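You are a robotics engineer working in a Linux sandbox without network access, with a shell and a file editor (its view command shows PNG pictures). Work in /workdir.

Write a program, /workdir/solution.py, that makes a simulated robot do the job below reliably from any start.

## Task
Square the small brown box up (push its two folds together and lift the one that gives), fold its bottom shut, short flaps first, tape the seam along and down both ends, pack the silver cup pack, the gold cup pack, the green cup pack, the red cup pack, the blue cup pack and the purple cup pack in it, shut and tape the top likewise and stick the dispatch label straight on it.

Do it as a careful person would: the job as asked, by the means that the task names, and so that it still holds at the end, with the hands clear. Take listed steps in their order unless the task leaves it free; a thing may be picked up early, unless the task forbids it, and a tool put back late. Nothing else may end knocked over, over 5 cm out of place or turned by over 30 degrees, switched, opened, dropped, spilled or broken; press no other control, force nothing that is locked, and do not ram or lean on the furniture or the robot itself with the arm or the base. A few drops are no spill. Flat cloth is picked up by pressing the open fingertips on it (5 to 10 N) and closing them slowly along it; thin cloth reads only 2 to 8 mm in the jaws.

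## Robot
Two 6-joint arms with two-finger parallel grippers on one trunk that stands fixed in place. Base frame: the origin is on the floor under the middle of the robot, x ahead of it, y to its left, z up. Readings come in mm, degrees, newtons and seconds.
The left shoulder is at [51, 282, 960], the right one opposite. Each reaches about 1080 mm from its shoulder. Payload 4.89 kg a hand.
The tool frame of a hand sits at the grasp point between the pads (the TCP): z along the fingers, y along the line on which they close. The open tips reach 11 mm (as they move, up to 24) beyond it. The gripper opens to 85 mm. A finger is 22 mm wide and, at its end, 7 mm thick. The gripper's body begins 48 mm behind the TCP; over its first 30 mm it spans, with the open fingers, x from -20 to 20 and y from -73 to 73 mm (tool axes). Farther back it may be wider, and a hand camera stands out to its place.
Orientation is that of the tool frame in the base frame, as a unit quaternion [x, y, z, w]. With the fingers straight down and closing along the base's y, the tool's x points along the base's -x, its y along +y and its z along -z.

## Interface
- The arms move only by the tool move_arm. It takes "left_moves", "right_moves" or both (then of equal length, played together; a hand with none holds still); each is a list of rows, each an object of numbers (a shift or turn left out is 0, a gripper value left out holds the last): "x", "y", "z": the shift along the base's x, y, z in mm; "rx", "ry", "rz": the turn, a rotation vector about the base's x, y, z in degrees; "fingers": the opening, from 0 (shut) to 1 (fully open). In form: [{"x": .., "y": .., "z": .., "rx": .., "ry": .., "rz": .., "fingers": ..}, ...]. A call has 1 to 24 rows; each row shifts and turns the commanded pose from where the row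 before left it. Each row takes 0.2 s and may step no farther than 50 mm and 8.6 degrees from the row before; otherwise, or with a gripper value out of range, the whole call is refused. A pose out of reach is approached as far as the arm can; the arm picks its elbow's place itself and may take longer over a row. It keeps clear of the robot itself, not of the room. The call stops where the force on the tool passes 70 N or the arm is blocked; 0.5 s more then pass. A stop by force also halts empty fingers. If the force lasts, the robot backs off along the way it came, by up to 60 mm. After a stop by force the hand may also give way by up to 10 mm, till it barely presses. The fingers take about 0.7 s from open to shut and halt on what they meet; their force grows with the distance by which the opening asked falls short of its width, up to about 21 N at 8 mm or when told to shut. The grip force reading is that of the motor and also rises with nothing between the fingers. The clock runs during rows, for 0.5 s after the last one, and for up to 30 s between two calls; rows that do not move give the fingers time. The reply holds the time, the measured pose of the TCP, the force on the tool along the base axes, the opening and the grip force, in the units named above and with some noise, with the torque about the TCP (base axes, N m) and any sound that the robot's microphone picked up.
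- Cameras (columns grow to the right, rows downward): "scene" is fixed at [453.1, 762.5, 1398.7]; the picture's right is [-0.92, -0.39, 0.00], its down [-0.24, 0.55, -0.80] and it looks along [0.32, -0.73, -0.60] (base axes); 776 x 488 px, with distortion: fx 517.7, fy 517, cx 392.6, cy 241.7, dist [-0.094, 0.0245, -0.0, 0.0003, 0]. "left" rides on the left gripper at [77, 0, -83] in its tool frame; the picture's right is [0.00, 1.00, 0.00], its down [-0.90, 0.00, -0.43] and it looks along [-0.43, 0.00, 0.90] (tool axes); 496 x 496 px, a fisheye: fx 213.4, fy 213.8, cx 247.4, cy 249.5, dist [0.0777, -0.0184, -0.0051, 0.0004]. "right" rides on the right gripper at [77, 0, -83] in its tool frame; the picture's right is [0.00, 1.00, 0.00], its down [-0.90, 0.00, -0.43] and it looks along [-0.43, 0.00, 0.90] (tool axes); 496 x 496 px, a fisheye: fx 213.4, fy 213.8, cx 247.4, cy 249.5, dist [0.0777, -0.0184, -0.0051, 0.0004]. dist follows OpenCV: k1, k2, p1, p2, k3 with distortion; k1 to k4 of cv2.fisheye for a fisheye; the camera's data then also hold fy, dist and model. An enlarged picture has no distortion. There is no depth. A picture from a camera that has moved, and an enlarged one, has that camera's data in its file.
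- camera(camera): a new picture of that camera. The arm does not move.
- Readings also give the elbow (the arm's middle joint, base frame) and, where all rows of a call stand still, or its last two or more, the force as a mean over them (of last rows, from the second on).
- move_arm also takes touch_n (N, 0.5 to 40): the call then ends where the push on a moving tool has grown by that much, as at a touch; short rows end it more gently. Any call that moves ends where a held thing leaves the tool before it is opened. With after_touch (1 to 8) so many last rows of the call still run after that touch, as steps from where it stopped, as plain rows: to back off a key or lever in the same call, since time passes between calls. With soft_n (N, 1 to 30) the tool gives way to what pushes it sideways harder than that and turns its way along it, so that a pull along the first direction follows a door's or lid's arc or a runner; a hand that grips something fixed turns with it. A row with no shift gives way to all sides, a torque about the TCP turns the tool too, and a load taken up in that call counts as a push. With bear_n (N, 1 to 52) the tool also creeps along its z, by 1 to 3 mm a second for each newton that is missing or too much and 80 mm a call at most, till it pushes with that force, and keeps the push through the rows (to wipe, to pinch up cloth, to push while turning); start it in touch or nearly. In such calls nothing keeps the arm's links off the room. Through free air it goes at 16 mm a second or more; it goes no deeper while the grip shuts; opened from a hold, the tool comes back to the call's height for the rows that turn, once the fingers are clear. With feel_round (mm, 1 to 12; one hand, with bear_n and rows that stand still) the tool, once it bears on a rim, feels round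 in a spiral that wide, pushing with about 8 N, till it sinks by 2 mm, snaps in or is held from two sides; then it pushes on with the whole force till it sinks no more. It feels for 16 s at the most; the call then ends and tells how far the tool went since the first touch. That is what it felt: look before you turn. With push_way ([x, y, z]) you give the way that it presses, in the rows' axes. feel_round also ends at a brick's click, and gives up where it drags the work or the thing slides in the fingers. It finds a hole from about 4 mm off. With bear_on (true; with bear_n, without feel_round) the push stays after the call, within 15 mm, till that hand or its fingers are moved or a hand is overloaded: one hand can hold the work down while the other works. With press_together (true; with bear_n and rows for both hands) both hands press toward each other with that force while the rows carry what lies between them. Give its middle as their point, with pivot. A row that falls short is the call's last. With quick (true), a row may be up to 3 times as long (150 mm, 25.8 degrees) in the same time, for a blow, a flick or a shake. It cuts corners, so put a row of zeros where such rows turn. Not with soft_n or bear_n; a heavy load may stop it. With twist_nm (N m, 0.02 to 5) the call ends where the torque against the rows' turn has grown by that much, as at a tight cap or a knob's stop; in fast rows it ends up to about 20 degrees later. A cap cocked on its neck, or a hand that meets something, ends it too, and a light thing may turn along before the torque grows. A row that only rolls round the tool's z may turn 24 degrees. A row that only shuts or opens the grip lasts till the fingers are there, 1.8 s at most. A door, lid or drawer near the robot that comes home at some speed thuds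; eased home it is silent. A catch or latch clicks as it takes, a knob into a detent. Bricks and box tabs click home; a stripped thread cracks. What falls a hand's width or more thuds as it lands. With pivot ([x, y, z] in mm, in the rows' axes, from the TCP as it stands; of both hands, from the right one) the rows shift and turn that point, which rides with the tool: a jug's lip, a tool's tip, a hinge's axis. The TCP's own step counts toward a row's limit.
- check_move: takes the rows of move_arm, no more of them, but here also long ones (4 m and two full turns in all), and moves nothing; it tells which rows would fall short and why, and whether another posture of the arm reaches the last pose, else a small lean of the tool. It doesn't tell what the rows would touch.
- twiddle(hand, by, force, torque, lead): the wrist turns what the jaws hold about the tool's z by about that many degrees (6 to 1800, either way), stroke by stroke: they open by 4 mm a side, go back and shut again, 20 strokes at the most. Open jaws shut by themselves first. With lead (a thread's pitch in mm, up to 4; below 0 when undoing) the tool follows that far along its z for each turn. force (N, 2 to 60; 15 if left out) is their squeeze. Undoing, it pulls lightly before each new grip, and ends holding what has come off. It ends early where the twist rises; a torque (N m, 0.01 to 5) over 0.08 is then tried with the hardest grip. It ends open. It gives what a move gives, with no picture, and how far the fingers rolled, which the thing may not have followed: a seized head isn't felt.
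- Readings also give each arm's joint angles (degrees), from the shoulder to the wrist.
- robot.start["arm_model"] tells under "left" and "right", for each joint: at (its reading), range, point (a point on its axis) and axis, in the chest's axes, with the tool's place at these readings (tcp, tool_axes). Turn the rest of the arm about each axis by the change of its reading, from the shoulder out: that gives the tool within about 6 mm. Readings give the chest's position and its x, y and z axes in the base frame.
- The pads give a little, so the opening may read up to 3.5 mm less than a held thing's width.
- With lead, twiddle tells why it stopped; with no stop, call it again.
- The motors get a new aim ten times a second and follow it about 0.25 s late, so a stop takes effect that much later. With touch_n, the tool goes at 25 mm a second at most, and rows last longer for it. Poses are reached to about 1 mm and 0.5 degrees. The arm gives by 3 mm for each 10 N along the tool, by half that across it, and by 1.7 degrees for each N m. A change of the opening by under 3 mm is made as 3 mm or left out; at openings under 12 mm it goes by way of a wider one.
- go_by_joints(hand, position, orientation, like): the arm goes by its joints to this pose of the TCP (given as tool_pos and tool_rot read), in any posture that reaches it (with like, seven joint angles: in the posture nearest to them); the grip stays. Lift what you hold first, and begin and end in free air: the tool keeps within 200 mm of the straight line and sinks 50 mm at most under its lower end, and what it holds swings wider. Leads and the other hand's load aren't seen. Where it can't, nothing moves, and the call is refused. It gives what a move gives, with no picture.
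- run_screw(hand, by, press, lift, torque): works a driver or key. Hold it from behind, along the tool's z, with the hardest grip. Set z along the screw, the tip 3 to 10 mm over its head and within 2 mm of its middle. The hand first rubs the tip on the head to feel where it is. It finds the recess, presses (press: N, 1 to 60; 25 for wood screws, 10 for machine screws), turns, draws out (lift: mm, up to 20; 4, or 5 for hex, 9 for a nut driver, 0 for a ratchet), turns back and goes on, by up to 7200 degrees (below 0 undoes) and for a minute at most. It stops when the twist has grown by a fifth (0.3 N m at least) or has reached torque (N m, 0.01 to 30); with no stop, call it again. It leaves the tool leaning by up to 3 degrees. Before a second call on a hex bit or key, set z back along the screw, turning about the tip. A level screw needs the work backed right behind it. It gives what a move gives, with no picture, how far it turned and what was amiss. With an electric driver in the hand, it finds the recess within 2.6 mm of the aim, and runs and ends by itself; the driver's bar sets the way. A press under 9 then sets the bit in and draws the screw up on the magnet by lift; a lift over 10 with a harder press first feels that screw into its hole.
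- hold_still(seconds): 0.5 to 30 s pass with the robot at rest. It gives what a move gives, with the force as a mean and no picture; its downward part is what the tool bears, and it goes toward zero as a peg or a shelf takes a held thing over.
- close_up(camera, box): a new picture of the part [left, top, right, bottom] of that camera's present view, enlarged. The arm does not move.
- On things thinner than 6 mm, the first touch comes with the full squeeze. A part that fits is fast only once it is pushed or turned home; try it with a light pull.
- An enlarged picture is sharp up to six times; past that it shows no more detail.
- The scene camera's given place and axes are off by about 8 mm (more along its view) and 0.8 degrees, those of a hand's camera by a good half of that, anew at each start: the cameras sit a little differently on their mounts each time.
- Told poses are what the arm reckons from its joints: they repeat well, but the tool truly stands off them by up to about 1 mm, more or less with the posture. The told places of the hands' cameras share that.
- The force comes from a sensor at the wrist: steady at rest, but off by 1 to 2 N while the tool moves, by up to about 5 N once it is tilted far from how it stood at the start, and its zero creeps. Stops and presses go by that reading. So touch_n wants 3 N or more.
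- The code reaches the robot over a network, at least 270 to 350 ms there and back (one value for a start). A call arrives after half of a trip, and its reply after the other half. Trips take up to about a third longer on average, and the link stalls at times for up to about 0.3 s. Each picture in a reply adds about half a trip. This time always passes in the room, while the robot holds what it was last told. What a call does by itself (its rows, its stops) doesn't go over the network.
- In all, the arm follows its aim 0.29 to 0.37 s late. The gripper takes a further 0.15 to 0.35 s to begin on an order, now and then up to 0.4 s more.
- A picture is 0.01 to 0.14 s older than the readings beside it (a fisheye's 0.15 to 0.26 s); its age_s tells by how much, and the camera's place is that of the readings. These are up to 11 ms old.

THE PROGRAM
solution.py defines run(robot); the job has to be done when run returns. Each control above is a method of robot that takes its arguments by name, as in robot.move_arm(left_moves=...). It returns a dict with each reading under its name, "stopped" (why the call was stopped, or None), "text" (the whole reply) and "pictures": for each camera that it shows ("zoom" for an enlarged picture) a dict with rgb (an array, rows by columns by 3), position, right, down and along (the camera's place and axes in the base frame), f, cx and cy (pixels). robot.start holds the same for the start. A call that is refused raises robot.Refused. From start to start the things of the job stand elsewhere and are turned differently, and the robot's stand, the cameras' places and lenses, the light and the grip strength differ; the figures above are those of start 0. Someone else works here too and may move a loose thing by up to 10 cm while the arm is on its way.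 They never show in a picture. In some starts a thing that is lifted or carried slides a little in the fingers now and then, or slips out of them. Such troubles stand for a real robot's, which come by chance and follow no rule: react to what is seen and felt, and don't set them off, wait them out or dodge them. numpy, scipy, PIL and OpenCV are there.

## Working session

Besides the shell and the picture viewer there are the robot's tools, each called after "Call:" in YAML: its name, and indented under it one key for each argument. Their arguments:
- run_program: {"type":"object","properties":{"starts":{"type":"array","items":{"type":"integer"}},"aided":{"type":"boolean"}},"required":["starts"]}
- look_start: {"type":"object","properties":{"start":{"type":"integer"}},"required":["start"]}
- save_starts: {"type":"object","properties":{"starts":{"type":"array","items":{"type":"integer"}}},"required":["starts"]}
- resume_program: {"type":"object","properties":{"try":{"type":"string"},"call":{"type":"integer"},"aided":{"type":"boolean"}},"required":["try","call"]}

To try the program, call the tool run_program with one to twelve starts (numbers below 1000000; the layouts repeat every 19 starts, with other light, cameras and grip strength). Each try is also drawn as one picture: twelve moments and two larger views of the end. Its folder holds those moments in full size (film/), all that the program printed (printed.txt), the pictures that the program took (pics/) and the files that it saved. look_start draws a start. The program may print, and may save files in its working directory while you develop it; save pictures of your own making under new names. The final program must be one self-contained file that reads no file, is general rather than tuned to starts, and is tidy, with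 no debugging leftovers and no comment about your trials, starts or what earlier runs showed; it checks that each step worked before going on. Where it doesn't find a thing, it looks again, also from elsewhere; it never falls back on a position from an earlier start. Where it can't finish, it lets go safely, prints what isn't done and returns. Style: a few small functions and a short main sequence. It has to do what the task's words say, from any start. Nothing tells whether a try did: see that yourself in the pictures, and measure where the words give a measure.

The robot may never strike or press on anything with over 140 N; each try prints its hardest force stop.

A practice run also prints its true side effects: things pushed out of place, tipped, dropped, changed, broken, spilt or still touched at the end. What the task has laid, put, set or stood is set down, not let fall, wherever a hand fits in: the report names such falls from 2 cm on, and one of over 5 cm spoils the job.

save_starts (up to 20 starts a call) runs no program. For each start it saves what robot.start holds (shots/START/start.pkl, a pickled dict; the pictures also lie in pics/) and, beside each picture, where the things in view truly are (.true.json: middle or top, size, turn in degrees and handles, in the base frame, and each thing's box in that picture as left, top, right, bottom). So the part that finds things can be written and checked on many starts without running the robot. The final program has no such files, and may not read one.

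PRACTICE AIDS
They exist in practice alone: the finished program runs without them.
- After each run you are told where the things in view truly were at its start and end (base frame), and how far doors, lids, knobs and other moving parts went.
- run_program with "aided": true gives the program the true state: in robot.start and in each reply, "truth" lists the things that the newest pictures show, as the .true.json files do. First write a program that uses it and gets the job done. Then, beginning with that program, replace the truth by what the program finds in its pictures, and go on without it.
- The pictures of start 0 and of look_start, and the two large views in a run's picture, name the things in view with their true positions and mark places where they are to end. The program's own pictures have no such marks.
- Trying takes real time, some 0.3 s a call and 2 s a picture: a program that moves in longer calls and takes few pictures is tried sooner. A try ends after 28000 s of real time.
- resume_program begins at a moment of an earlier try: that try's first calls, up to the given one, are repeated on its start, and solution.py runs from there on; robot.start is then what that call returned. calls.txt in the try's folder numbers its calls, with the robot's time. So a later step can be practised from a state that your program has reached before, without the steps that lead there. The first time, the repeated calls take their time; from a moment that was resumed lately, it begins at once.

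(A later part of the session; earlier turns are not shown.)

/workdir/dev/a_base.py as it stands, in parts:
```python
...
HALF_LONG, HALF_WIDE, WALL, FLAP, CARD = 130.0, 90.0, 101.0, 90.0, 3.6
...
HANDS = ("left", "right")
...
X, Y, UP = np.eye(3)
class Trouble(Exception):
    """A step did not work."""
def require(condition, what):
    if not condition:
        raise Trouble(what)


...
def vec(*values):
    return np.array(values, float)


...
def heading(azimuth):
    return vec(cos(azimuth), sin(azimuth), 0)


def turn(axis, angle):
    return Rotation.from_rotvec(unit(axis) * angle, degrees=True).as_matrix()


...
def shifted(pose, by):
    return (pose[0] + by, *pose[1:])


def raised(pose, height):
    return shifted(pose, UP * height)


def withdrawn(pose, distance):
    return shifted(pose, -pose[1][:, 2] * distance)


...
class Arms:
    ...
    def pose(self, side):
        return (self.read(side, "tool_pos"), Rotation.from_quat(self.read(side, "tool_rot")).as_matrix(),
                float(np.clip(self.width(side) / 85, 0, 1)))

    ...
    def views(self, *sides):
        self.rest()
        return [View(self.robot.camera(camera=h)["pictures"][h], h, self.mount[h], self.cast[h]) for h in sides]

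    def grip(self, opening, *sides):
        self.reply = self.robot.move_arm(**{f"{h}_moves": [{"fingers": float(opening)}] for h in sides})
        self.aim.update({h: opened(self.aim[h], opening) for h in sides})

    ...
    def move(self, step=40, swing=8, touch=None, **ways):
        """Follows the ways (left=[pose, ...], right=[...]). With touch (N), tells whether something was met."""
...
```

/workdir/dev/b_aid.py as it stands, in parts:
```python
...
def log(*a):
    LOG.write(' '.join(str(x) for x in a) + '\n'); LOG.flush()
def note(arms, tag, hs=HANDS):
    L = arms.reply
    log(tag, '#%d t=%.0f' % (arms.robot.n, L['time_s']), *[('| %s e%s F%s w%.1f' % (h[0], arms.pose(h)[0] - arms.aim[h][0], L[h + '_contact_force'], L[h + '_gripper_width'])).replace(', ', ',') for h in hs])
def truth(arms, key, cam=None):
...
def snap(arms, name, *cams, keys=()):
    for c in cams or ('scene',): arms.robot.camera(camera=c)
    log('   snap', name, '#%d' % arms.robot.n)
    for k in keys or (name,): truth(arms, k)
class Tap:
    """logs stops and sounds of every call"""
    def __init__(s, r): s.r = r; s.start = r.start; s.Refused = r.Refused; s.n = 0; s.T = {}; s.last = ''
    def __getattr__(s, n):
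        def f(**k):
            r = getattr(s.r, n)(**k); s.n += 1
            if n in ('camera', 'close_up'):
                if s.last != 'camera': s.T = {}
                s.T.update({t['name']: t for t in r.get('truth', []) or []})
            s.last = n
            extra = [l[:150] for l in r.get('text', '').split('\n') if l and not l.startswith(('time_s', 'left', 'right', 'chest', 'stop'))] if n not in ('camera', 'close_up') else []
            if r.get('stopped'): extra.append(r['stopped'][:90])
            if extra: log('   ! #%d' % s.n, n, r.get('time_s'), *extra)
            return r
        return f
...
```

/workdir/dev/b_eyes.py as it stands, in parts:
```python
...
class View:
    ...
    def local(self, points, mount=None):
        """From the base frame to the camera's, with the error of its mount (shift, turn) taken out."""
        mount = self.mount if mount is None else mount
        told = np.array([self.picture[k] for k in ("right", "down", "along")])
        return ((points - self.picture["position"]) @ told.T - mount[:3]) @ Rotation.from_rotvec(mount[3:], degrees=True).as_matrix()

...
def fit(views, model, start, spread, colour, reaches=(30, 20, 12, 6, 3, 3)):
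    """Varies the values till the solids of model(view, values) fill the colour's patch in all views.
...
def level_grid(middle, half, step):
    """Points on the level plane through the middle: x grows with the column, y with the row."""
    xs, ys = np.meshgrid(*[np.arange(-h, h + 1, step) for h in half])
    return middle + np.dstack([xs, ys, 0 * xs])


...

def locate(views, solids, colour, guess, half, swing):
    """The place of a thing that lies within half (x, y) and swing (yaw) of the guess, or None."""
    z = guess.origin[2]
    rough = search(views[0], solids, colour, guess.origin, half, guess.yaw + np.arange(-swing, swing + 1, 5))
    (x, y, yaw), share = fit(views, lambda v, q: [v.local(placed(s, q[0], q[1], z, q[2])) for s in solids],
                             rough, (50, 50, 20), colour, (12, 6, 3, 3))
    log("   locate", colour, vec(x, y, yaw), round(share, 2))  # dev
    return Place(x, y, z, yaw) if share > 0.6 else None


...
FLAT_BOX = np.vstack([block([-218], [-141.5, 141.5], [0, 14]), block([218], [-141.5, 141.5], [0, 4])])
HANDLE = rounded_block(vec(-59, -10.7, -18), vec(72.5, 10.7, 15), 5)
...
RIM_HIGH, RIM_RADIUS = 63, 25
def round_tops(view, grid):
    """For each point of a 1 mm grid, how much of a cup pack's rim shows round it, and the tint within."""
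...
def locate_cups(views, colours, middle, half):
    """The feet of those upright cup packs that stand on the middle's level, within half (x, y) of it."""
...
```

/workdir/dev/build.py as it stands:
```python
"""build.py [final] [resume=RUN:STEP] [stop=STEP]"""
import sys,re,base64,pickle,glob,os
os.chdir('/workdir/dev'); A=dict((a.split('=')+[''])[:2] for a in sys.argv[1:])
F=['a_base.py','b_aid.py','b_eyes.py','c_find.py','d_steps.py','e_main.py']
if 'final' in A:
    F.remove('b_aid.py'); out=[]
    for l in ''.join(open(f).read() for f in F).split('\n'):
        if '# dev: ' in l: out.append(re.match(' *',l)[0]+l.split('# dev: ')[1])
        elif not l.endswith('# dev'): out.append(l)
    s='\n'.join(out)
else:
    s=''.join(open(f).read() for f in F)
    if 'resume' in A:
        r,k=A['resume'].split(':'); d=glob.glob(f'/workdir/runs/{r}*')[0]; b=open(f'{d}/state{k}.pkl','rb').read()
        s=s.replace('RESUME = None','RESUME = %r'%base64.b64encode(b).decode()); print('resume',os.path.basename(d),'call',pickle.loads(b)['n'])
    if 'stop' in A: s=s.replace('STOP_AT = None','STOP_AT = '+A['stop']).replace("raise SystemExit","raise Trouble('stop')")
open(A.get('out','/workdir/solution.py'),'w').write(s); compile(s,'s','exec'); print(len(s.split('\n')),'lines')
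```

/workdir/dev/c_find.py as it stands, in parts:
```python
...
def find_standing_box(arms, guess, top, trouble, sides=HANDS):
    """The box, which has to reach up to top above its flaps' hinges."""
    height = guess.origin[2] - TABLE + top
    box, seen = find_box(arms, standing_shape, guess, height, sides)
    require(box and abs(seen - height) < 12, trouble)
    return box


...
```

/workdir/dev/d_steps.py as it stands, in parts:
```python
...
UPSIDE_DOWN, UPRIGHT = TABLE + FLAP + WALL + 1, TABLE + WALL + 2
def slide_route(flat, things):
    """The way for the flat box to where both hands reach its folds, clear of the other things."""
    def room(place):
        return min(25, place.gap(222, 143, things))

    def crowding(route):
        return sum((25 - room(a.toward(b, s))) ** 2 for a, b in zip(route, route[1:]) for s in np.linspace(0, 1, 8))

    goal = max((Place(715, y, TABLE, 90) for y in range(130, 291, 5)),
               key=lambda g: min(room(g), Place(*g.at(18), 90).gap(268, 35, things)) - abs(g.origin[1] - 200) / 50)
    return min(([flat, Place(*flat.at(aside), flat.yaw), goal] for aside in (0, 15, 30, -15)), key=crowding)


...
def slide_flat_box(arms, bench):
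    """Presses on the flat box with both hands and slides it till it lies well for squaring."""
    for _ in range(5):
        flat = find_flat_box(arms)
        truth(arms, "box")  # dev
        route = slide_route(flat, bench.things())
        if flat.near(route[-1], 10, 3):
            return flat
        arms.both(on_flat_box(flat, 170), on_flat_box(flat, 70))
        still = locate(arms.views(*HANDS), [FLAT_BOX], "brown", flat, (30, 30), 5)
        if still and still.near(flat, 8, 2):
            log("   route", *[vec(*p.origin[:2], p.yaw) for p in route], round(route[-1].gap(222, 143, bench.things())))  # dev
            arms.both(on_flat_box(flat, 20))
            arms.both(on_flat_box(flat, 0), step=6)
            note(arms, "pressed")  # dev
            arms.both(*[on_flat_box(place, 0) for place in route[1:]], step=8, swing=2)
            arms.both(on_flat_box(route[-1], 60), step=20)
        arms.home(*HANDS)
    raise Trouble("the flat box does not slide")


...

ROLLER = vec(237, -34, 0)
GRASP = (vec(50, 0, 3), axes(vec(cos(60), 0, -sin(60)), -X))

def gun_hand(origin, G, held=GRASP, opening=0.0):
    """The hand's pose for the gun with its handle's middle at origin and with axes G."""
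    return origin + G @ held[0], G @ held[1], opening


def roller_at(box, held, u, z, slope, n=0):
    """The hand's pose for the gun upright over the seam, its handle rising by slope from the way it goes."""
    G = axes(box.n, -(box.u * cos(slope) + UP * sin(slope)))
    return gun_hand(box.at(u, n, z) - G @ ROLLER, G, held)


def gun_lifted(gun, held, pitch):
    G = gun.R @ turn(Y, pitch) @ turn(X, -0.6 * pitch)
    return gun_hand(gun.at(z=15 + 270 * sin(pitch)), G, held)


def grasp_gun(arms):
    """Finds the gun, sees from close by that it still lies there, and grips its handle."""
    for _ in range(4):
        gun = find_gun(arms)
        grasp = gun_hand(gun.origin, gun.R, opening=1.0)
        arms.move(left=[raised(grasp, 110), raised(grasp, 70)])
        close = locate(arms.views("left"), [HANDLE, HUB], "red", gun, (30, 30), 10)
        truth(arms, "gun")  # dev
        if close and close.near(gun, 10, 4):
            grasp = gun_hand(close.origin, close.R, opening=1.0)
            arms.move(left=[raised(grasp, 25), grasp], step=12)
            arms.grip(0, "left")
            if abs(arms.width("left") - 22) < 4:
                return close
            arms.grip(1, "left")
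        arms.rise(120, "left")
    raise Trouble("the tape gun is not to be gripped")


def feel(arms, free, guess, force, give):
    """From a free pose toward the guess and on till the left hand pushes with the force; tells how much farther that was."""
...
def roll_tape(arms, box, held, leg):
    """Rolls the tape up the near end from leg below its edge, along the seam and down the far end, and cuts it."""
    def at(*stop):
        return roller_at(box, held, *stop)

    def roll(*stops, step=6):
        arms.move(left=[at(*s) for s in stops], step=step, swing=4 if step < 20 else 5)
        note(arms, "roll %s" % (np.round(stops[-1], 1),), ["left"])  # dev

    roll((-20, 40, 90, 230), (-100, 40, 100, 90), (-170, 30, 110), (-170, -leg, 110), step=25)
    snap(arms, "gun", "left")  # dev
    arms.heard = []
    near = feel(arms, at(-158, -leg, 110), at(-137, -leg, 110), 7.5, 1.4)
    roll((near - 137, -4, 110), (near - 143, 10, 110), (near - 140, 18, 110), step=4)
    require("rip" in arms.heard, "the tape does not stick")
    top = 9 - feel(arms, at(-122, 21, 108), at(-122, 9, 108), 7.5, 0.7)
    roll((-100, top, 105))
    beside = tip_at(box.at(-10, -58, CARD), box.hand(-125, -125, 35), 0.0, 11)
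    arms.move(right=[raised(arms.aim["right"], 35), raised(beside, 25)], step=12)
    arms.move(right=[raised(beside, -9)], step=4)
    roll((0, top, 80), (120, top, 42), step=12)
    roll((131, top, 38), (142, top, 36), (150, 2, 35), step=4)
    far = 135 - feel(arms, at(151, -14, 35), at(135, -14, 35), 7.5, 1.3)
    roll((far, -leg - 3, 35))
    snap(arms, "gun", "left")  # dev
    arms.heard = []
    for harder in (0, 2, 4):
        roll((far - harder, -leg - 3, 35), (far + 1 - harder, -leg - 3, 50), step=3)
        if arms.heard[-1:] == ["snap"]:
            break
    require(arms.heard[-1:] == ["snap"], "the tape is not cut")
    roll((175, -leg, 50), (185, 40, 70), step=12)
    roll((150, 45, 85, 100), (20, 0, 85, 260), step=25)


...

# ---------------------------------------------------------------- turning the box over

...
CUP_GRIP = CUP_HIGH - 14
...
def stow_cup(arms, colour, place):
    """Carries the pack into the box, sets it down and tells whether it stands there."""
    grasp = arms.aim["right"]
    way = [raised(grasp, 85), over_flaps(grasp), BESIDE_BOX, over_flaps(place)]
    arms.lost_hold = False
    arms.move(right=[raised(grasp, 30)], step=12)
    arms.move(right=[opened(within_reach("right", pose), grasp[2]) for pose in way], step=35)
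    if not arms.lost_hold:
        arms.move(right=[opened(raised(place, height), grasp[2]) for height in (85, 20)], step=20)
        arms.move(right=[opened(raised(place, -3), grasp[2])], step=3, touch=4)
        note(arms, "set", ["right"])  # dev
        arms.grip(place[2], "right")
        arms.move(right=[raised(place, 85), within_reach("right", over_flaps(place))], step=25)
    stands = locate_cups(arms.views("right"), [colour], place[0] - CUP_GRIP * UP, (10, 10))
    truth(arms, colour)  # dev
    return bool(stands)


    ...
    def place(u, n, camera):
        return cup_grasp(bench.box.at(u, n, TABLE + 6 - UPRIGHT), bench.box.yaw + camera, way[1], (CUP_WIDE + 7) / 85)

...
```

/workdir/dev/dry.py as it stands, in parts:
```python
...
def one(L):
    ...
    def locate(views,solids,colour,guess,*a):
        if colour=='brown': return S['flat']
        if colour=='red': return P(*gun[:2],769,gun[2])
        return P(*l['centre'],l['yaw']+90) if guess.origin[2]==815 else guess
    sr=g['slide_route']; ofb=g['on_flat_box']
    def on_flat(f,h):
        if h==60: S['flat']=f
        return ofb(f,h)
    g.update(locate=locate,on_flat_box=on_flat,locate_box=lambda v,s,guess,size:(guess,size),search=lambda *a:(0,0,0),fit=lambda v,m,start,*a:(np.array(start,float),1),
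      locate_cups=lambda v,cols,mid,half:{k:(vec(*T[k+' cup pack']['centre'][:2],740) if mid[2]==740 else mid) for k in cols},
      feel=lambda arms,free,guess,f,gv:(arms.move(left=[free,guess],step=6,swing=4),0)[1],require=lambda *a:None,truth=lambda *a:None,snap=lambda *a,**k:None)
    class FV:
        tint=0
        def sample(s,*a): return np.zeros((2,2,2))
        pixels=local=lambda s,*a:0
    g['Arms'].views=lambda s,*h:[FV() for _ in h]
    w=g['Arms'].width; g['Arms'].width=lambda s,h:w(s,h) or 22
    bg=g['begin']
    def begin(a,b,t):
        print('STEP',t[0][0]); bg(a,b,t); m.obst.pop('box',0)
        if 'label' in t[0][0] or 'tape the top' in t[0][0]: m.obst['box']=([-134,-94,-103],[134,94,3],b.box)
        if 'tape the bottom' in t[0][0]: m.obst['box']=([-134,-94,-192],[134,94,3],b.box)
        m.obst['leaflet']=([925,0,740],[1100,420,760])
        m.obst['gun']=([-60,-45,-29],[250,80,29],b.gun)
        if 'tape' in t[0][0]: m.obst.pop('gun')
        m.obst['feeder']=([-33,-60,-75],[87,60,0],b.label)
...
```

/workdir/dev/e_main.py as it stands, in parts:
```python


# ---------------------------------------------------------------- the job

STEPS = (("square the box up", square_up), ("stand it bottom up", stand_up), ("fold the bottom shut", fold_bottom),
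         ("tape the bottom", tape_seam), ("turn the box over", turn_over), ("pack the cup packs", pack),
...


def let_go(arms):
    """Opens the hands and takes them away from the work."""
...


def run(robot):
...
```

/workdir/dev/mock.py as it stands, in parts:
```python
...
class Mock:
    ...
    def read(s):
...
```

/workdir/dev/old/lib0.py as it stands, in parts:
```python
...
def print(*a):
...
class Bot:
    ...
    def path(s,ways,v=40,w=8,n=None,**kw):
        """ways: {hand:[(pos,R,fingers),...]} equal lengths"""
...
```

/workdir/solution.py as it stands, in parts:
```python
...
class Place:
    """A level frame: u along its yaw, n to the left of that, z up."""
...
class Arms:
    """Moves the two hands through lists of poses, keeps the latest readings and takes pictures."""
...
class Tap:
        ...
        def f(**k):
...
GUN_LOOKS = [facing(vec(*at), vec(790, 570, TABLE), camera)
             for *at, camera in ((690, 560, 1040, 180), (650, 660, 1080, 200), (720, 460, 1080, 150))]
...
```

View /tmp/m.png

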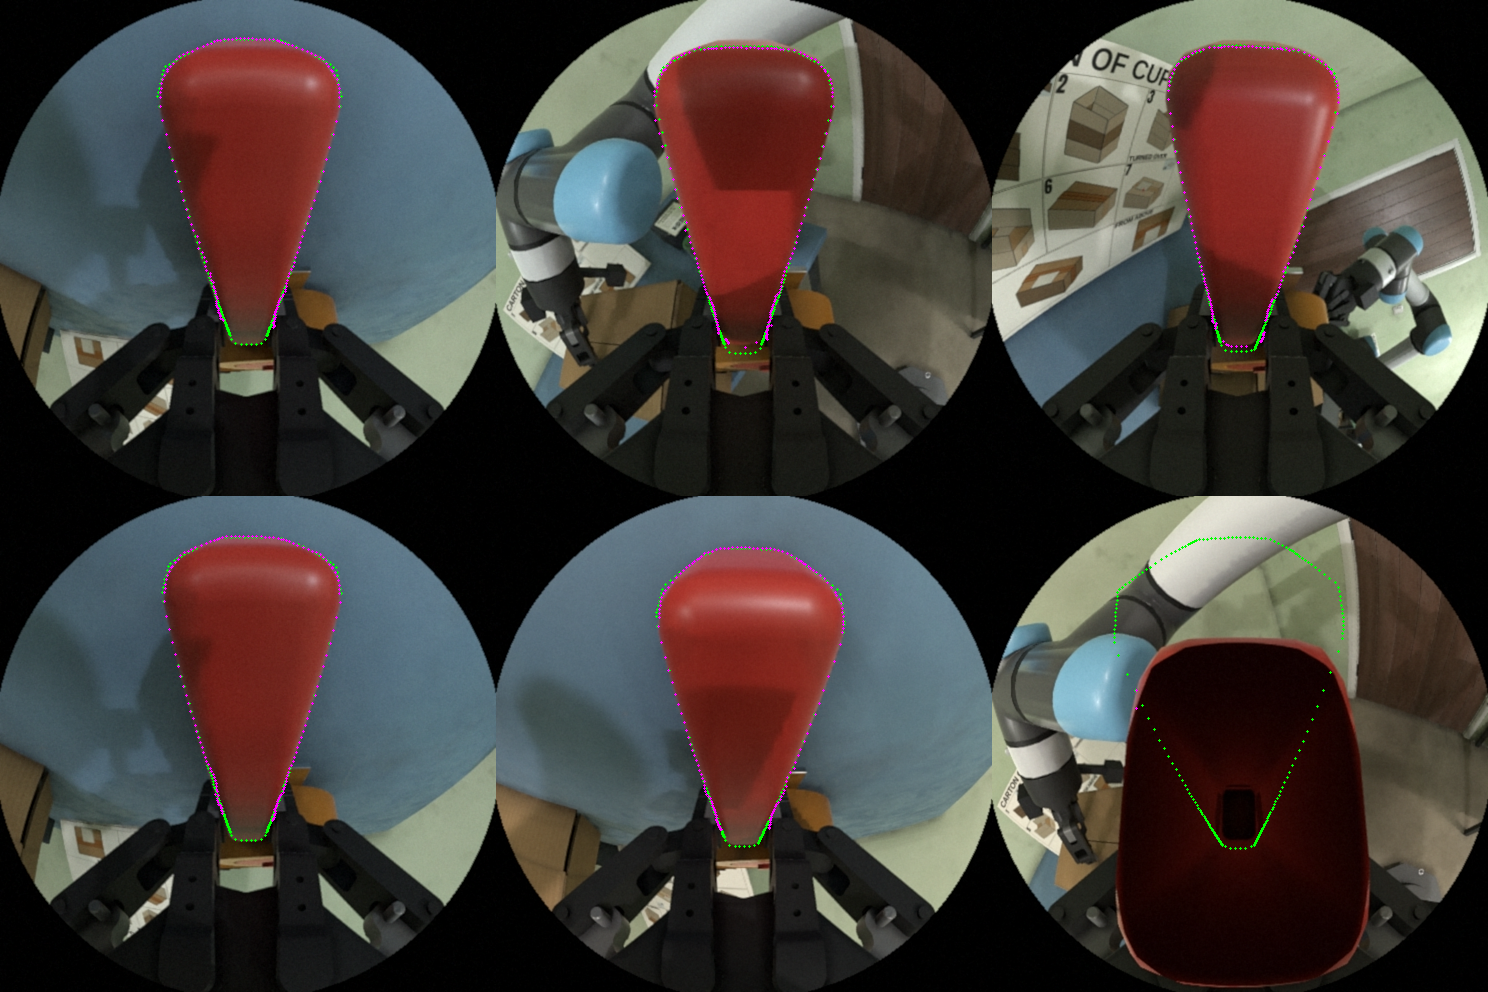

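```bash
cd /workdir/dev; python3 - <<'E'
s=open('d_steps.py').read()
a=s.index("def gun_lifted"); b=s.index("def grasp_gun")
s=s[:a]+'''def gun_tipped(gun, held, angle, lift=0):
    """The hand's pose for the gun tipped up on the rim of its roll. Lifted level, it would swing down in the jaws."""
    G = gun.R @ turn(heading(-15), -angle)
    return gun_hand(gun.at(*ROLL_RIM[:2], max(0, 5 - 0.7 * angle) - 29 + lift) - G @ ROLL_RIM, G, held)


def slipped(slide, swing, aside=0, twist=0):
    return GRASP[0] + vec(slide, aside, 0), turn(Y, swing) @ turn(UP, twist) @ GRASP[1]


def handle_seat(arms):
    """How the left hand sits on the handle as its camera sees it (see slipped); NaN where it is far from the grasp."""
    def model(view, seat):
        held = slipped(*seat)
        return [view.local(position + (HANDLE - held[0]) @ held[1] @ R.T)]

    views, (position, R, _) = arms.views("left"), arms.pose("left")
    seat, share = fit(views, model, (0, 0, 0, 0), (5, 5, 2, 2), "red", (60, 40, 30, 20, 12, 6, 3, 3))
    log("   seat", seat, round(share, 2), "grip", arms.reply["left_grip_force"], "true", true_seat(arms))  # dev
    return seat if share > 0.45 else seat * np.nan


'''+s[b:]
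s=s.replace('ROLLER = vec(237, -34, 0)\n','ROLLER, ROLL_RIM = vec(237, -34, 0), vec(143, 78, -24)\n')
s=s.replace('''    roll((-20, 40, 90, 230), (-100, 40, 100, 90), (-170, 30, 110), (-170, -leg, 110), step=25)
    snap(arms, "gun", "left")  # dev
    arms.heard = []
    near = feel(arms, at(-158, -leg, 110), at(-137, -leg, 110), 7.5, 1.4)
    roll((near - 137, -4, 110), (near - 143, 10, 110), (near - 140, 18, 110), step=4)
    require("rip" in arms.heard, "the tape does not stick")
''','''    arms.heard = []
    for force in (7.5, 10):
        near = feel(arms, at(-158, -leg, 110), at(-137, -leg, 110), force, 1.4)
        roll((near - 137, -4, 110), (near - 143, 10, 110), (near - 140, 18, 110), step=4)
        if "rip" in arms.heard:
            break
        roll((-160, 18, 110))
    require("rip" in arms.heard, "the tape does not stick")
''')
s=s.replace('''    snap(arms, "gun", "left")  # dev
    arms.heard = []
    for harder''','''    handle_seat(arms)  # dev
    arms.heard = []
    for harder''')
a=s.index("    roll((175, -leg, 50)"); b=s.index("# ---------------------------------------------------------------- turning")
s=s[:a]+'''

def put_gun_back(arms, box, gun, held):
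    """From anywhere on its way over the box. The table sets the gun level again if it has swung in the jaws."""
    now = arms.aim["left"]
    end = np.sign((now[0] - box.origin) @ box.u)
    arms.move(left=[shifted(now, 35 * end * box.u + 5 * UP)], step=12)
    arms.move(left=[roller_at(box, held, 180 * end, 40, 90 - 20 * end)], step=15, swing=5)
    arms.move(left=[roller_at(box, held, 125 * end, 45, 92 - 8 * end, 100), roller_at(box, held, 0, 30, 90, 245),
                    gun_tipped(gun, held, 68, 70), gun_tipped(gun, held, 68, 12)], step=25, swing=5)
    arms.move(left=[gun_tipped(gun, held, angle) for angle in (68, 50, 35, 20, 7, 0)], step=5, swing=4)
    handle_seat(arms)  # dev
    arms.grip(1, "left")
    arms.move(left=[withdrawn(arms.aim["left"], 110)])


def tape_seam(arms, bench):
    """The right hand holds the flaps down meanwhile. A gun that shifts much in the jaws is laid down and taken anew."""
    box = bench.box
    leg = 52 if box.origin[2] == UPSIDE_DOWN else 57
    for _ in range(4):
        gun, held = grasp_gun(arms), GRASP
        seat = handle_seat(arms)
        arms.move(left=[gun_tipped(gun, held, angle) for angle in (7, 20, 35, 50, 68)], step=10, swing=4)
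        handle_seat(arms)  # dev
        note(arms, "tipped", ["left"])  # dev
        way = ((-20, 40, 90, 230), (-100, 40, 100, 90), (-175, 35, 110), (-175, -leg, 110))
        arms.move(left=[gun_tipped(gun, held, 68, 70), *[roller_at(box, held, *stop) for stop in way]], step=25, swing=5)
        slide, swing = (handle_seat(arms) - seat)[:2]
        sits_well = abs(slide) < 12 and abs(swing) < 6
        try:
            if sits_well:
                held = slipped(slide, swing)
                roll_tape(arms, box, held, leg)
        finally:
            put_gun_back(arms, box, gun, held)
        if sits_well:
            bench.box = find_standing_box(arms, box, CARD, "the tape does not hold the flaps")
            return
    raise Trouble("the tape gun slips in the jaws")


'''+s[b:]
s=s.replace('''still = locate(arms.views(*HANDS), [FLAT_BOX], "brown", flat, (30, 30), 5)''','''still = locate(arms.views(*HANDS), [FLAT_BOX], "brown", flat, (30, 30), 5, 0.35)''')
s=s.replace('''    stands = locate_cups(arms.views("right"), [colour], place[0] - CUP_GRIP * UP, (10, 10))
    truth(arms, colour)  # dev
    return bool(stands)''','''    rim, _ = round_tops(arms.views("right")[0], level_grid(raised(place, RIM_HIGH - CUP_GRIP)[0], (40, 40), 1))
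    log("   rim", round(rim.max(), 2)); truth(arms, colour)  # dev
    return rim.max() > 0.75''')
open('d_steps.py','w').write(s)
s=open('b_eyes.py').read()
s=s.replace("def locate(views, solids, colour, guess, half, swing):","def locate(views, solids, colour, guess, half, swing, least=0.6):").replace("if share > 0.6 else None","if share > least else None")
open('b_eyes.py','w').write(s)
s=open('b_aid.py').read()
s=s.replace("class Tap:",'''def true_seat(arms):
    t = arms.robot.T.get('red tape gun')
    if not t or 'handles' not in t: return None
    p, R, _ = arms.pose('left'); G = R @ GRASP[1].T; o = p - G @ GRASP[0]
    h, c = (np.array(t['handles'][0]) - o) @ G, (np.array(t['centre']) - o) @ G
    return 'h%s c%s swing %.1f' % (h, c - (93.5, 17.5, 0), np.degrees(np.arctan2(c[2] - h[2], c[0] - h[0])))
class Tap:''')
open('b_aid.py','w').write(s)
s=open('dry.py').read()
s=s.replace("snap=lambda *a,**k:None)","snap=lambda *a,**k:None,handle_seat=lambda a:np.zeros(4),round_tops=lambda *a:(np.ones(1),0))")
s=s.replace("    w=g['Arms'].width;","    g['Arms'].heard=property(lambda s:['rip','snap'],lambda s,v:None)\n    w=g['Arms'].width;")
open('dry.py','w').write(s)
E
grep -n "heard" dry.py | head -3; python3 build.py; OMP_NUM_THREADS=1 ./py dry.py 0 1 2 4 8 10 12 13 15 2>&1 | cut -c1-200
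```

```text
31:    g['Arms'].heard=property(lambda s:['rip','snap'],lambda s,v:None)
1244 lines
layout 0 t=713 gun(710, 603, -31)    route [710.3 182.6 105. ] [702.5 211.6 105. ] [715. 215.  90.] 23
   [tape the bottom] 72 l p[816 638 842] q[-38 112   2 -66  52 -68] step105 s5=0.79 e2..99 SHORT 668 clear -42 Lw3/table
   [tape the bottom] 73 l p[ 573  362 1118] q[-37  -8 118  94  26  57] step119 s5=0.43 e2..118 SHORT 682 clear -42 Lw3/table
   [tape the bottom] 90 l p[816 638 854] q[-38 112   2 -66  52 -68] step96 s5=0.45 e2..106 SHORT 667 clear -42 Lw3/table
   [tape the bottom] 91 l p[780 603 821] q[-38 112   2 -66  53 -63] step1 s5=0.78 e2..2 SHORT 820 clear -42 Lw3/table
   [tape the bottom] 92 l p[753 577 772] q[-33  40 146 -66  63 -60] step152 s5=0.80 e2..154 SHORT 932 clear -42 Lw3/table
   [tape the bottom] 93 l p[753 577 772] q[-33  40 146 -66  63 -60] step0 s5=0.89 e146..146 SHORT 625 clear 23 Lw3/upper
   [tape the bottom] 94 l p[706 606 867] q[-38  21 159 -66  62 -66] step7 s5=0.89 e151..159 SHORT 680 clear -41 Lw3/upper
   [tape the bottom] 95 l p[ 600  400 1100] q[-170  -94   75  -42  132  175] step226 s5=0.74 e64..164 SHORT 826 r p[ 570  -90 1100] q[  4   1 118 151  49   9] step8 s5=0.74 e60..118 clear -68 Lw3/uppe
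   [turn the box over] 96 l p[601 246 911] q[-128  -95  129  -53   40  136] step9 s5=0.65 e75..129 SHORT 322 r p[764  22 911] q[   9   50   89  189   40 -109] step10 s5=0.64 e68..115 clear -64 Lpalm/f
   [turn the box over] 97 l p[619 222 911] q[-128  -95  125  -57   40  137] step1 s5=0.65 e125..129 SHORT 334 r p[747  46 911] q[  12   50   90  191   42 -107] step0 s5=0.64 e89..90 clear 45 Lw3/fore
   [turn the box over] 98 l p[619 222 921] q[-128  -95  124  -56   40  137] step1 s5=0.65 e124..125 SHORT 326 r p[747  46 921] q[  12   49   90  190   42 -107] step1 s5=0.66 e90..90 clear 45 Lw3/fore
   [turn the box over] 99 l p[676 249 983] q[-157  -95   71  -57  102  130] step5 s5=0.71 e71..120 SHORT 294 r p[741  42 983] q[ 17  38  71 124  62 -91] step5 s5=0.69 e71..90 clear 22 Lpalm/fore
layout 1 t=708 gun(694, 541, -10)    route [764.5 200.   90. ] [764.5 200.   90. ] [715. 215.  90.] 30
   [square the box up] 30 l p[715 361 766] q[ -21   44   94  119   50 -118] step2 s5=0.76 e94..96 r p[715 131 913] q[ 27  50  54 111  77 -62] step1 s5=0.97 e53..54 clear -22 Lcam/gun
   [square the box up] 31 r p[715 -71 885] q[ 18  40  74 114  90 -72] step5 s5=0.99 e44..74 clear -20 Lcam/gun
   [square the box up] 32 l p[715 381 866] q[ -23   35   91  106   50 -120] step5 s5=0.76 e91..94 r p[715 -86 955] q[ 16  35  71 106  90 -73] step3 s5=1.00 e71..73 clear -9 Lcam/gun
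layout 2 t=709 gun(668, 660, -10)    route [701.2 272.2  95. ] [701.2 272.2  95. ] [715. 285.  90.] 48
layout 4 t=708 gun(732, 601, -10)    route [754.5 226.5  85. ] [757.1 256.3  85. ] [715. 275.  90.] 44
   [square the box up] 30 l p[715 421 766] q[ -26   45   91  113   51 -124] step2 s5=0.78 e91..95 r p[715 191 913] q[ 31  57  41 106  77 -58] step1 s5=0.98 e40..41 clear -20 Lcam/gun
   [square the box up] 31 r p[715 -11 885] q[ 22  44  67 111  90 -68] step6 s5=0.99 e27..67 clear -14 Lcam/gun
   [square the box up] 32 l p[715 441 866] q[ -27   37   88  100   52 -126] step4 s5=0.78 e88..91 r p[715 -26 955] q[ 21  40  64 103  90 -69] step3 s5=1.00 e64..66 clear -9 Lcam/gun
layout 8 t=711 gun(662, 527, -8)    route [776.7 194.5  75. ] [784.5 223.5  75. ] [715. 210.  90.] 24
   [square the box up] 30 l p[715 356 766] q[ -21   44   95  120   49 -118] step2 s5=0.76 e95..96 r p[715 126 913] q[ 27  50  55 112  77 -62] step1 s5=0.97 e53..55 clear -22 Lcam/gun
   [square the box up] 31 r p[715 -76 885] q[ 17  39  75 114  90 -73] step5 s5=0.99 e45..75 clear -22 Lcam/gun
   [square the box up] 32 l p[715 376 866] q[ -22   35   91  106   50 -120] step5 s5=0.76 e91..94 r p[715 -91 955] q[ 16  35  71 106  90 -74] step3 s5=1.00 e71..74 clear -9 Lcam/gun
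layout 10 t=714 gun(726, 508, -5)    route [786.  157.2  74. ] [786.  157.2  74. ] [715. 175.  90.] 66
   [square the box up] 30 l p[715 321 766] q[ -18   44   96  123   49 -114] step2 s5=0.75 e96..97 r p[715  91 913] q[ 25  47  61 114  76 -65] step1 s5=0.97 e59..61 clear -16 Lcam/gun
   [square the box up] 31 r p[ 715 -111  885] q[ 15  37  78 116  90 -75] step5 s5=0.99 e52..78 clear -8 Lcam/gun
   [square the box up] 32 l p[715 341 866] q[ -19   35   93  110   49 -116] step5 s5=0.75 e93..95 r p[ 715 -126  955] q[ 13  33  75 108  90 -77] step3 s5=1.00 e75..77 clear -7 Lcam/gun
layout 12 t=713 gun(784, 492, -5)    route [795.  162.2 112. ] [789.4 176.1 112. ] [715. 165.  90.] 38
   [square the box up] 30 l p[715 311 766] q[ -17   44   96  124   48 -113] step2 s5=0.75 e96..97 r p[715  81 913] q[ 24  46  62 114  76 -65] step1 s5=0.97 e61..62 clear -15 Lcam/gun
   [square the box up] 31 r p[ 715 -121  885] q[ 14  37  79 116  90 -76] step5 s5=0.99 e54..79 clear -8 Lcam/gun
   [square the box up] 32 l p[715 331 866] q[ -19   35   93  111   49 -115] step5 s5=0.75 e93..95 r p[ 715 -136  955] q[ 13  32  76 108  90 -77] step3 s5=1.00 e76..78 clear -7 Lcam/gun
layout 13 t=714 gun(757, 548, -23)    route [793.5 166.2  79. ] [793.5 166.2  79. ] [715. 200.  90.] 44
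   [tape the bottom] 72 l p[857 597 842] q[-35 112   2 -66  45 -61] step101 s5=0.70 e2..95 SHORT 677 clear -42 Lw3/table
   [tape the bottom] 73 l p[ 582  357 1116] q[-35  -7 119 100  26  62] step129 s5=0.42 e2..119 SHORT 719 clear -42 Lw3/table
   [tape the bottom] 90 l p[857 597 854] q[-36 112   2 -66  43 -60] step75 s5=0.43 e2..108 SHORT 689 clear -42 Lw3/table
   [tape the bottom] 91 l p[826 558 821] q[-34 112   2 -66  48 -48] step1 s5=0.68 e2..2 SHORT 866 clear -42 Lw3/table
   [tape the bottom] 92 l p[803 528 772] q[-26  44 139 -66  68 -45] step146 s5=0.75 e2..148 SHORT 938 clear -42 Lw3/table
   [tape the bottom] 93 l p[803 528 772] q[-26  44 139 -66  68 -45] step0 s5=0.93 e139..139 SHORT 606 clear 46 Lw3/fore
   [tape the bottom] 94 l p[752 550 867] q[-30  27 152 -66  67 -49] step6 s5=0.92 e144..152 SHORT 646 clear -6 Lw3/upper
   [tape the bottom] 95 l p[ 600  400 1100] q[-170  -94   75  -42  132  175] step220 s5=0.74 e61..164 SHORT 817 r p[ 570  -90 1100] q[  4   1 118 151  49   9] step8 s5=0.74 e60..118 clear -67 Lw3/uppe
   [turn the box over] 96 l p[601 246 911] q[-128  -95  129  -53   40  136] step9 s5=0.65 e75..129 SHORT 322 r p[764  22 911] q[   9   50   89  189   40 -109] step10 s5=0.64 e68..115 clear -64 Lpalm/f
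   [turn the box over] 97 l p[619 222 911] q[-128  -95  125  -57   40  137] step1 s5=0.65 e125..129 SHORT 334 r p[747  46 911] q[  12   50   90  191   42 -107] step0 s5=0.64 e89..90 clear 45 Lw3/fore
   [turn the box over] 98 l p[619 222 921] q[-128  -95  124  -56   40  137] step1 s5=0.65 e124..125 SHORT 326 r p[747  46 921] q[  12   49   90  190   42 -107] step1 s5=0.66 e90..90 clear 45 Lw3/fore
   [turn the box over] 99 l p[676 249 983] q[-157  -95   71  -57  102  130] step5 s5=0.71 e71..120 SHORT 294 r p[741  42 983] q[ 17  38  71 124  62 -91] step5 s5=0.69 e71..90 clear 22 Lpalm/fore
layout 15 t=711 gun(806, 492, 5)    route [749.7 172.8  87. ] [751.3 202.8  87. ] [715. 195.  90.] 27
```

```bash
cd /workdir/dev; cat kin.py | head -40; cat > /tmp/scan.py <<'E'
import sys,os,io,contextlib,re; sys.path.insert(0,'/workdir/dev'); os.chdir('/tmp')
import numpy as np,mock
from multiprocessing import Pool
g={}; exec(open('/workdir/solution.py').read(),g); globals().update({k:g[k] for k in('Place','turn','heading','gun_hand','GRASP','vec','UP','roller_at','raised','Arms','GUN_LOOKS')})
def tipped(gun,angle,ax,gy,top,lift=0):
    rim=vec(129,25,-24)+55*heading(90+ax)
    G=turn(UP,gun.yaw+(gy-gun.yaw)*angle/top)@turn(heading(ax),-angle)
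    return gun_hand(gun.at(*rim[:2],max(0,5-.7*angle)-29+lift)-G@rim,G,GRASP)
def one(a):
    ax,gy,top=a; res=[]
    for gun in ((710,603,-31),(757,548,-23),(620,660,-10),(806,492,5),(733,602,-10),(800,620,-30),(620,500,-30),(800,620,8)):
        m=mock.Mock(); m.obst.pop('cups'); box=Place(705,150,932,36); m.obst['box']=([-134,-94,-192],[134,94,3],box); arms=Arms(m); gun=Place(*gun[:2],769,gun[2]); out=io.StringIO()
        with contextlib.redirect_stdout(io.StringIO()): arms.move(left=[GUN_LOOKS[0],raised(gun_hand(gun.origin,gun.R),100),gun_hand(gun.origin,gun.R)])
        with contextlib.redirect_stdout(out): arms.move(left=[tipped(gun,t*top,ax,gy,top) for t in(.1,.3,.5,.75,1)]+[tipped(gun,top,ax,gy,top,70),roller_at(box,GRASP,-20,40,90,230)],step=25,swing=5)
        t=out.getvalue(); f=lambda p:[float(x) for x in re.findall(p,t)]
        res.append('SHORT      ' if 'SHORT' in t else 's%.2f e%3d-%3d j%2d c%2d'%(min(f(r's5=([\d.]+)')),min(f(r' e(\d+)')),max(f(r'\.\.(\d+)')),max(f(r'step(\d+)')),min(f(r'clear (-?\d+)'))))
    return '%s '%(a,)+' | '.join(res)
for r in Pool(2).imap(one,[(ax,gy,top) for ax in(-30,-15) for gy in(10,25,40) for top in(68,)]): print(r,flush=True)
E
OMP_NUM_THREADS=1 ./py /tmp/scan.py
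```

```text
import numpy as np,pickle
from scipy.spatial.transform import Rotation as Rot
M=pickle.load(open('/workdir/shots/0/start.pkl','rb'))['arm_model']
IDX=[0,1,3,4,5,6]
def rv(a,t):
    K=np.array([[0,-a[2],a[1]],[a[2],0,-a[0]],[-a[1],a[0],0]]); return np.eye(3)+np.sin(t)*K+(1-np.cos(t))*K@K
class Arm:
    def __init__(s,h):
        m=M[h]; s.h=h
        s.at=np.array(m['at'])[IDX]; s.P=np.array(m['point'])[IDX]+[0,0,960]; s.Ax=np.array(m['axis'])[IDX]; s.Ax/=np.linalg.norm(s.Ax,axis=1)[:,None]
        s.rng=np.array(m['range'])[IDX]; s.tcp=np.array(m['tcp'])+[0,0,960]; s.R0=Rot.from_matrix(np.array(m['tool_axes']).T).as_matrix()
    def fk(s,q):
        R=np.eye(3);t=np.zeros(3);P=[];Ax=[]
        for i in range(6):
            P.append(R@s.P[i]+t);Ax.append(R@s.Ax[i])
            r=rv(s.Ax[i],np.radians(q[i]-s.at[i])); t=t+R@(s.P[i]-r@s.P[i]); R=R@r
        return R@s.tcp+t,R@s.R0,np.array(P),np.array(Ax)
    def ik(s,p,R,q0,it=60,clip=True):
        q=np.array(q0,float)
        for _ in range(it):
            pp,RR,P,Ax=s.fk(q)
            e=np.r_[(p-pp)/300,Rot.from_matrix(R@RR.T).as_rotvec()]
            if np.linalg.norm(e)<1e-4: break
            J=np.r_[np.cross(Ax,pp-P).T/300,Ax.T]
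            d=np.linalg.solve(J.T@J+1e-4*np.eye(6),J.T@e); d*=min(1,0.3/np.abs(d).max())
            q+=np.degrees(d)
            if clip: q=np.clip(q,s.rng[:,0],s.rng[:,1])
        return q,np.linalg.norm(e)*300
    def allik(s,p,R,n=40):
        rs=np.random.RandomState(0); out=[]
        for _ in range(n):
            q,e=s.ik(p,R,rs.uniform(s.rng[:,0],s.rng[:,1]))
            if e<1 and not any(np.abs(q-o).max()<2 for o in out): out.append(q)
        return out
ARM={h:Arm(h) for h in('left','right')}
if __name__=='__main__':
    np.set_printoptions(precision=1,suppress=True)
    print(ARM['left'].fk([-25.3,9.3,87.9,97.1,89.8,-25.3])[:3])
    print(ARM['right'].fk([1,54.9,25.2,80.1,90,1])[:3])
(-30, 10, 68) s0.48 e 53-125 j 8 c61 | s0.48 e 45-125 j 8 c61 | s0.49 e 55-125 j10 c64 | s0.48 e 30-125 j11 c61 | s0.48 e 36-125 j 9 c61 | s0.48 e  5-125 j23 c61 | s0.48 e 85-125 j 8 c62 | SHORT      
(-30, 25, 68) s0.50 e 73-125 j 6 c61 | s0.50 e 67-125 j 5 c61 | s0.50 e 74-125 j 9 c63 | s0.50 e 58-125 j 6 c61 | s0.50 e 61-125 j 6 c61 | s0.50 e 49-125 j 7 c61 | s0.50 e 99-125 j 6 c62 | s0.50 e 36-125 j 9 c61
(-30, 40, 68) s0.50 e 83-125 j 6 c61 | s0.50 e 77-125 j 5 c61 | s0.50 e 90-125 j 7 c63 | s0.50 e 72-125 j 4 c61 | s0.50 e 77-125 j 5 c61 | s0.50 e 61-125 j 6 c61 | s0.50 e106-125 j 6 c62 | s0.50 e 59-125 j 5 c61
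(-15, 10, 68) s0.46 e 77-125 j 7 c58 | s0.45 e 72-125 j 6 c58 | s0.48 e 76-125 j 9 c61 | s0.45 e 65-125 j 6 c58 | s0.46 e 66-125 j 7 c58 | s0.45 e 55-125 j 6 c58 | s0.45 e103-126 j 6 c59 | s0.47 e 43-125 j 8 c58
(-15, 25, 68) s0.45 e 89-125 j 5 c58 | s0.46 e 83-125 j 5 c58 | s0.47 e 94-125 j 7 c61 | s0.46 e 80-125 j 4 c58 | s0.44 e 84-125 j 5 c58 | s0.46 e 68-125 j 6 c58 | s0.45 e111-127 j 5 c59 | s0.44 e 68-125 j 5 c58
(-15, 40, 68) s0.50 e 93-125 j 8 c58 | s0.50 e 87-125 j 7 c58 | s0.46 e104-125 j 5 c61 | s0.50 e 84-125 j 6 c58 | s0.50 e 89-125 j 6 c58 | s0.50 e 73-125 j 8 c58 | s0.50 e114-129 j 8 c58 | s0.50 e 77-125 j 5 c58
```

```bash
cd /workdir/dev; python3 - <<'E'
s=open('d_steps.py').read()
s=s.replace("G = gun.R @ turn(heading(-15), -angle)","G = turn(UP, np.interp(angle, [0, 72], [gun.yaw, 15])) @ turn(heading(-15), -angle)")
s=s.replace("held, 68, ","held, 72, ").replace("(68, 50, 35, 20, 7, 0)","(72, 55, 38, 20, 7, 0)").replace("(7, 20, 35, 50, 68)","(7, 20, 38, 55, 72)")
open('d_steps.py','w').write(s)
s=open('dry.py').read()
s=s.replace("m.obst['gun']=([-60,-45,-29],[250,80,29],b.gun)","m.obst['gun']=([65,-45,-29],[250,80,29],b.gun); m.obst['handle']=([-60,-12,-29],[72,12,18],b.gun)").replace("m.obst.pop('gun')","m.obst.pop('gun'); m.obst.pop('handle')")
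open('dry.py','w').write(s)
E
python3 build.py; OMP_NUM_THREADS=1 ./py dry.py 0 1 4 8 10 12 13 15 2>&1 | cut -c1-200
```

```text
1244 lines
layout 0 t=712 gun(710, 603, -31)    route [710.3 182.6 105. ] [702.5 211.6 105. ] [715. 215.  90.] 23
layout 1 t=706 gun(694, 541, -10)    route [764.5 200.   90. ] [764.5 200.   90. ] [715. 215.  90.] 30
   [square the box up] 30 l p[715 361 766] q[ -21   44   94  119   50 -118] step2 s5=0.76 e94..96 r p[715 131 913] q[ 27  50  54 111  77 -62] step1 s5=0.97 e53..54 clear 7 Lcam/handle
layout 4 t=706 gun(732, 601, -10)    route [754.5 226.5  85. ] [757.1 256.3  85. ] [715. 275.  90.] 44
layout 8 t=709 gun(662, 527, -8)    route [776.7 194.5  75. ] [784.5 223.5  75. ] [715. 210.  90.] 24
   [square the box up] 30 l p[715 356 766] q[ -21   44   95  120   49 -118] step2 s5=0.76 e95..96 r p[715 126 913] q[ 27  50  55 112  77 -62] step1 s5=0.97 e53..55 clear -17 Lcam/gun
   [square the box up] 31 r p[715 -76 885] q[ 17  39  75 114  90 -73] step5 s5=0.99 e45..75 clear -17 Lcam/gun
   [square the box up] 32 l p[715 376 866] q[ -22   35   91  106   50 -120] step5 s5=0.76 e91..94 r p[715 -91 955] q[ 16  35  71 106  90 -74] step3 s5=1.00 e71..74 clear -7 Lcam/gun
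layout 10 t=712 gun(726, 508, -5)    route [786.  157.2  74. ] [786.  157.2  74. ] [715. 175.  90.] 66
layout 12 t=712 gun(784, 492, -5)    route [795.  162.2 112. ] [789.4 176.1 112. ] [715. 165.  90.] 38
layout 13 t=710 gun(757, 548, -23)    route [793.5 166.2  79. ] [793.5 166.2  79. ] [715. 200.  90.] 44
layout 15 t=711 gun(806, 492, 5)    route [749.7 172.8  87. ] [751.3 202.8  87. ] [715. 195.  90.] 27
```

```bash
cd /workdir/dev; sed -i 's/Place(\*g.at(18), 90).gap(268, 35, things)/Place(*g.at(23), 90).gap(273, 35, things)/' d_steps.py; python3 build.py
```

```text
1244 lines
```

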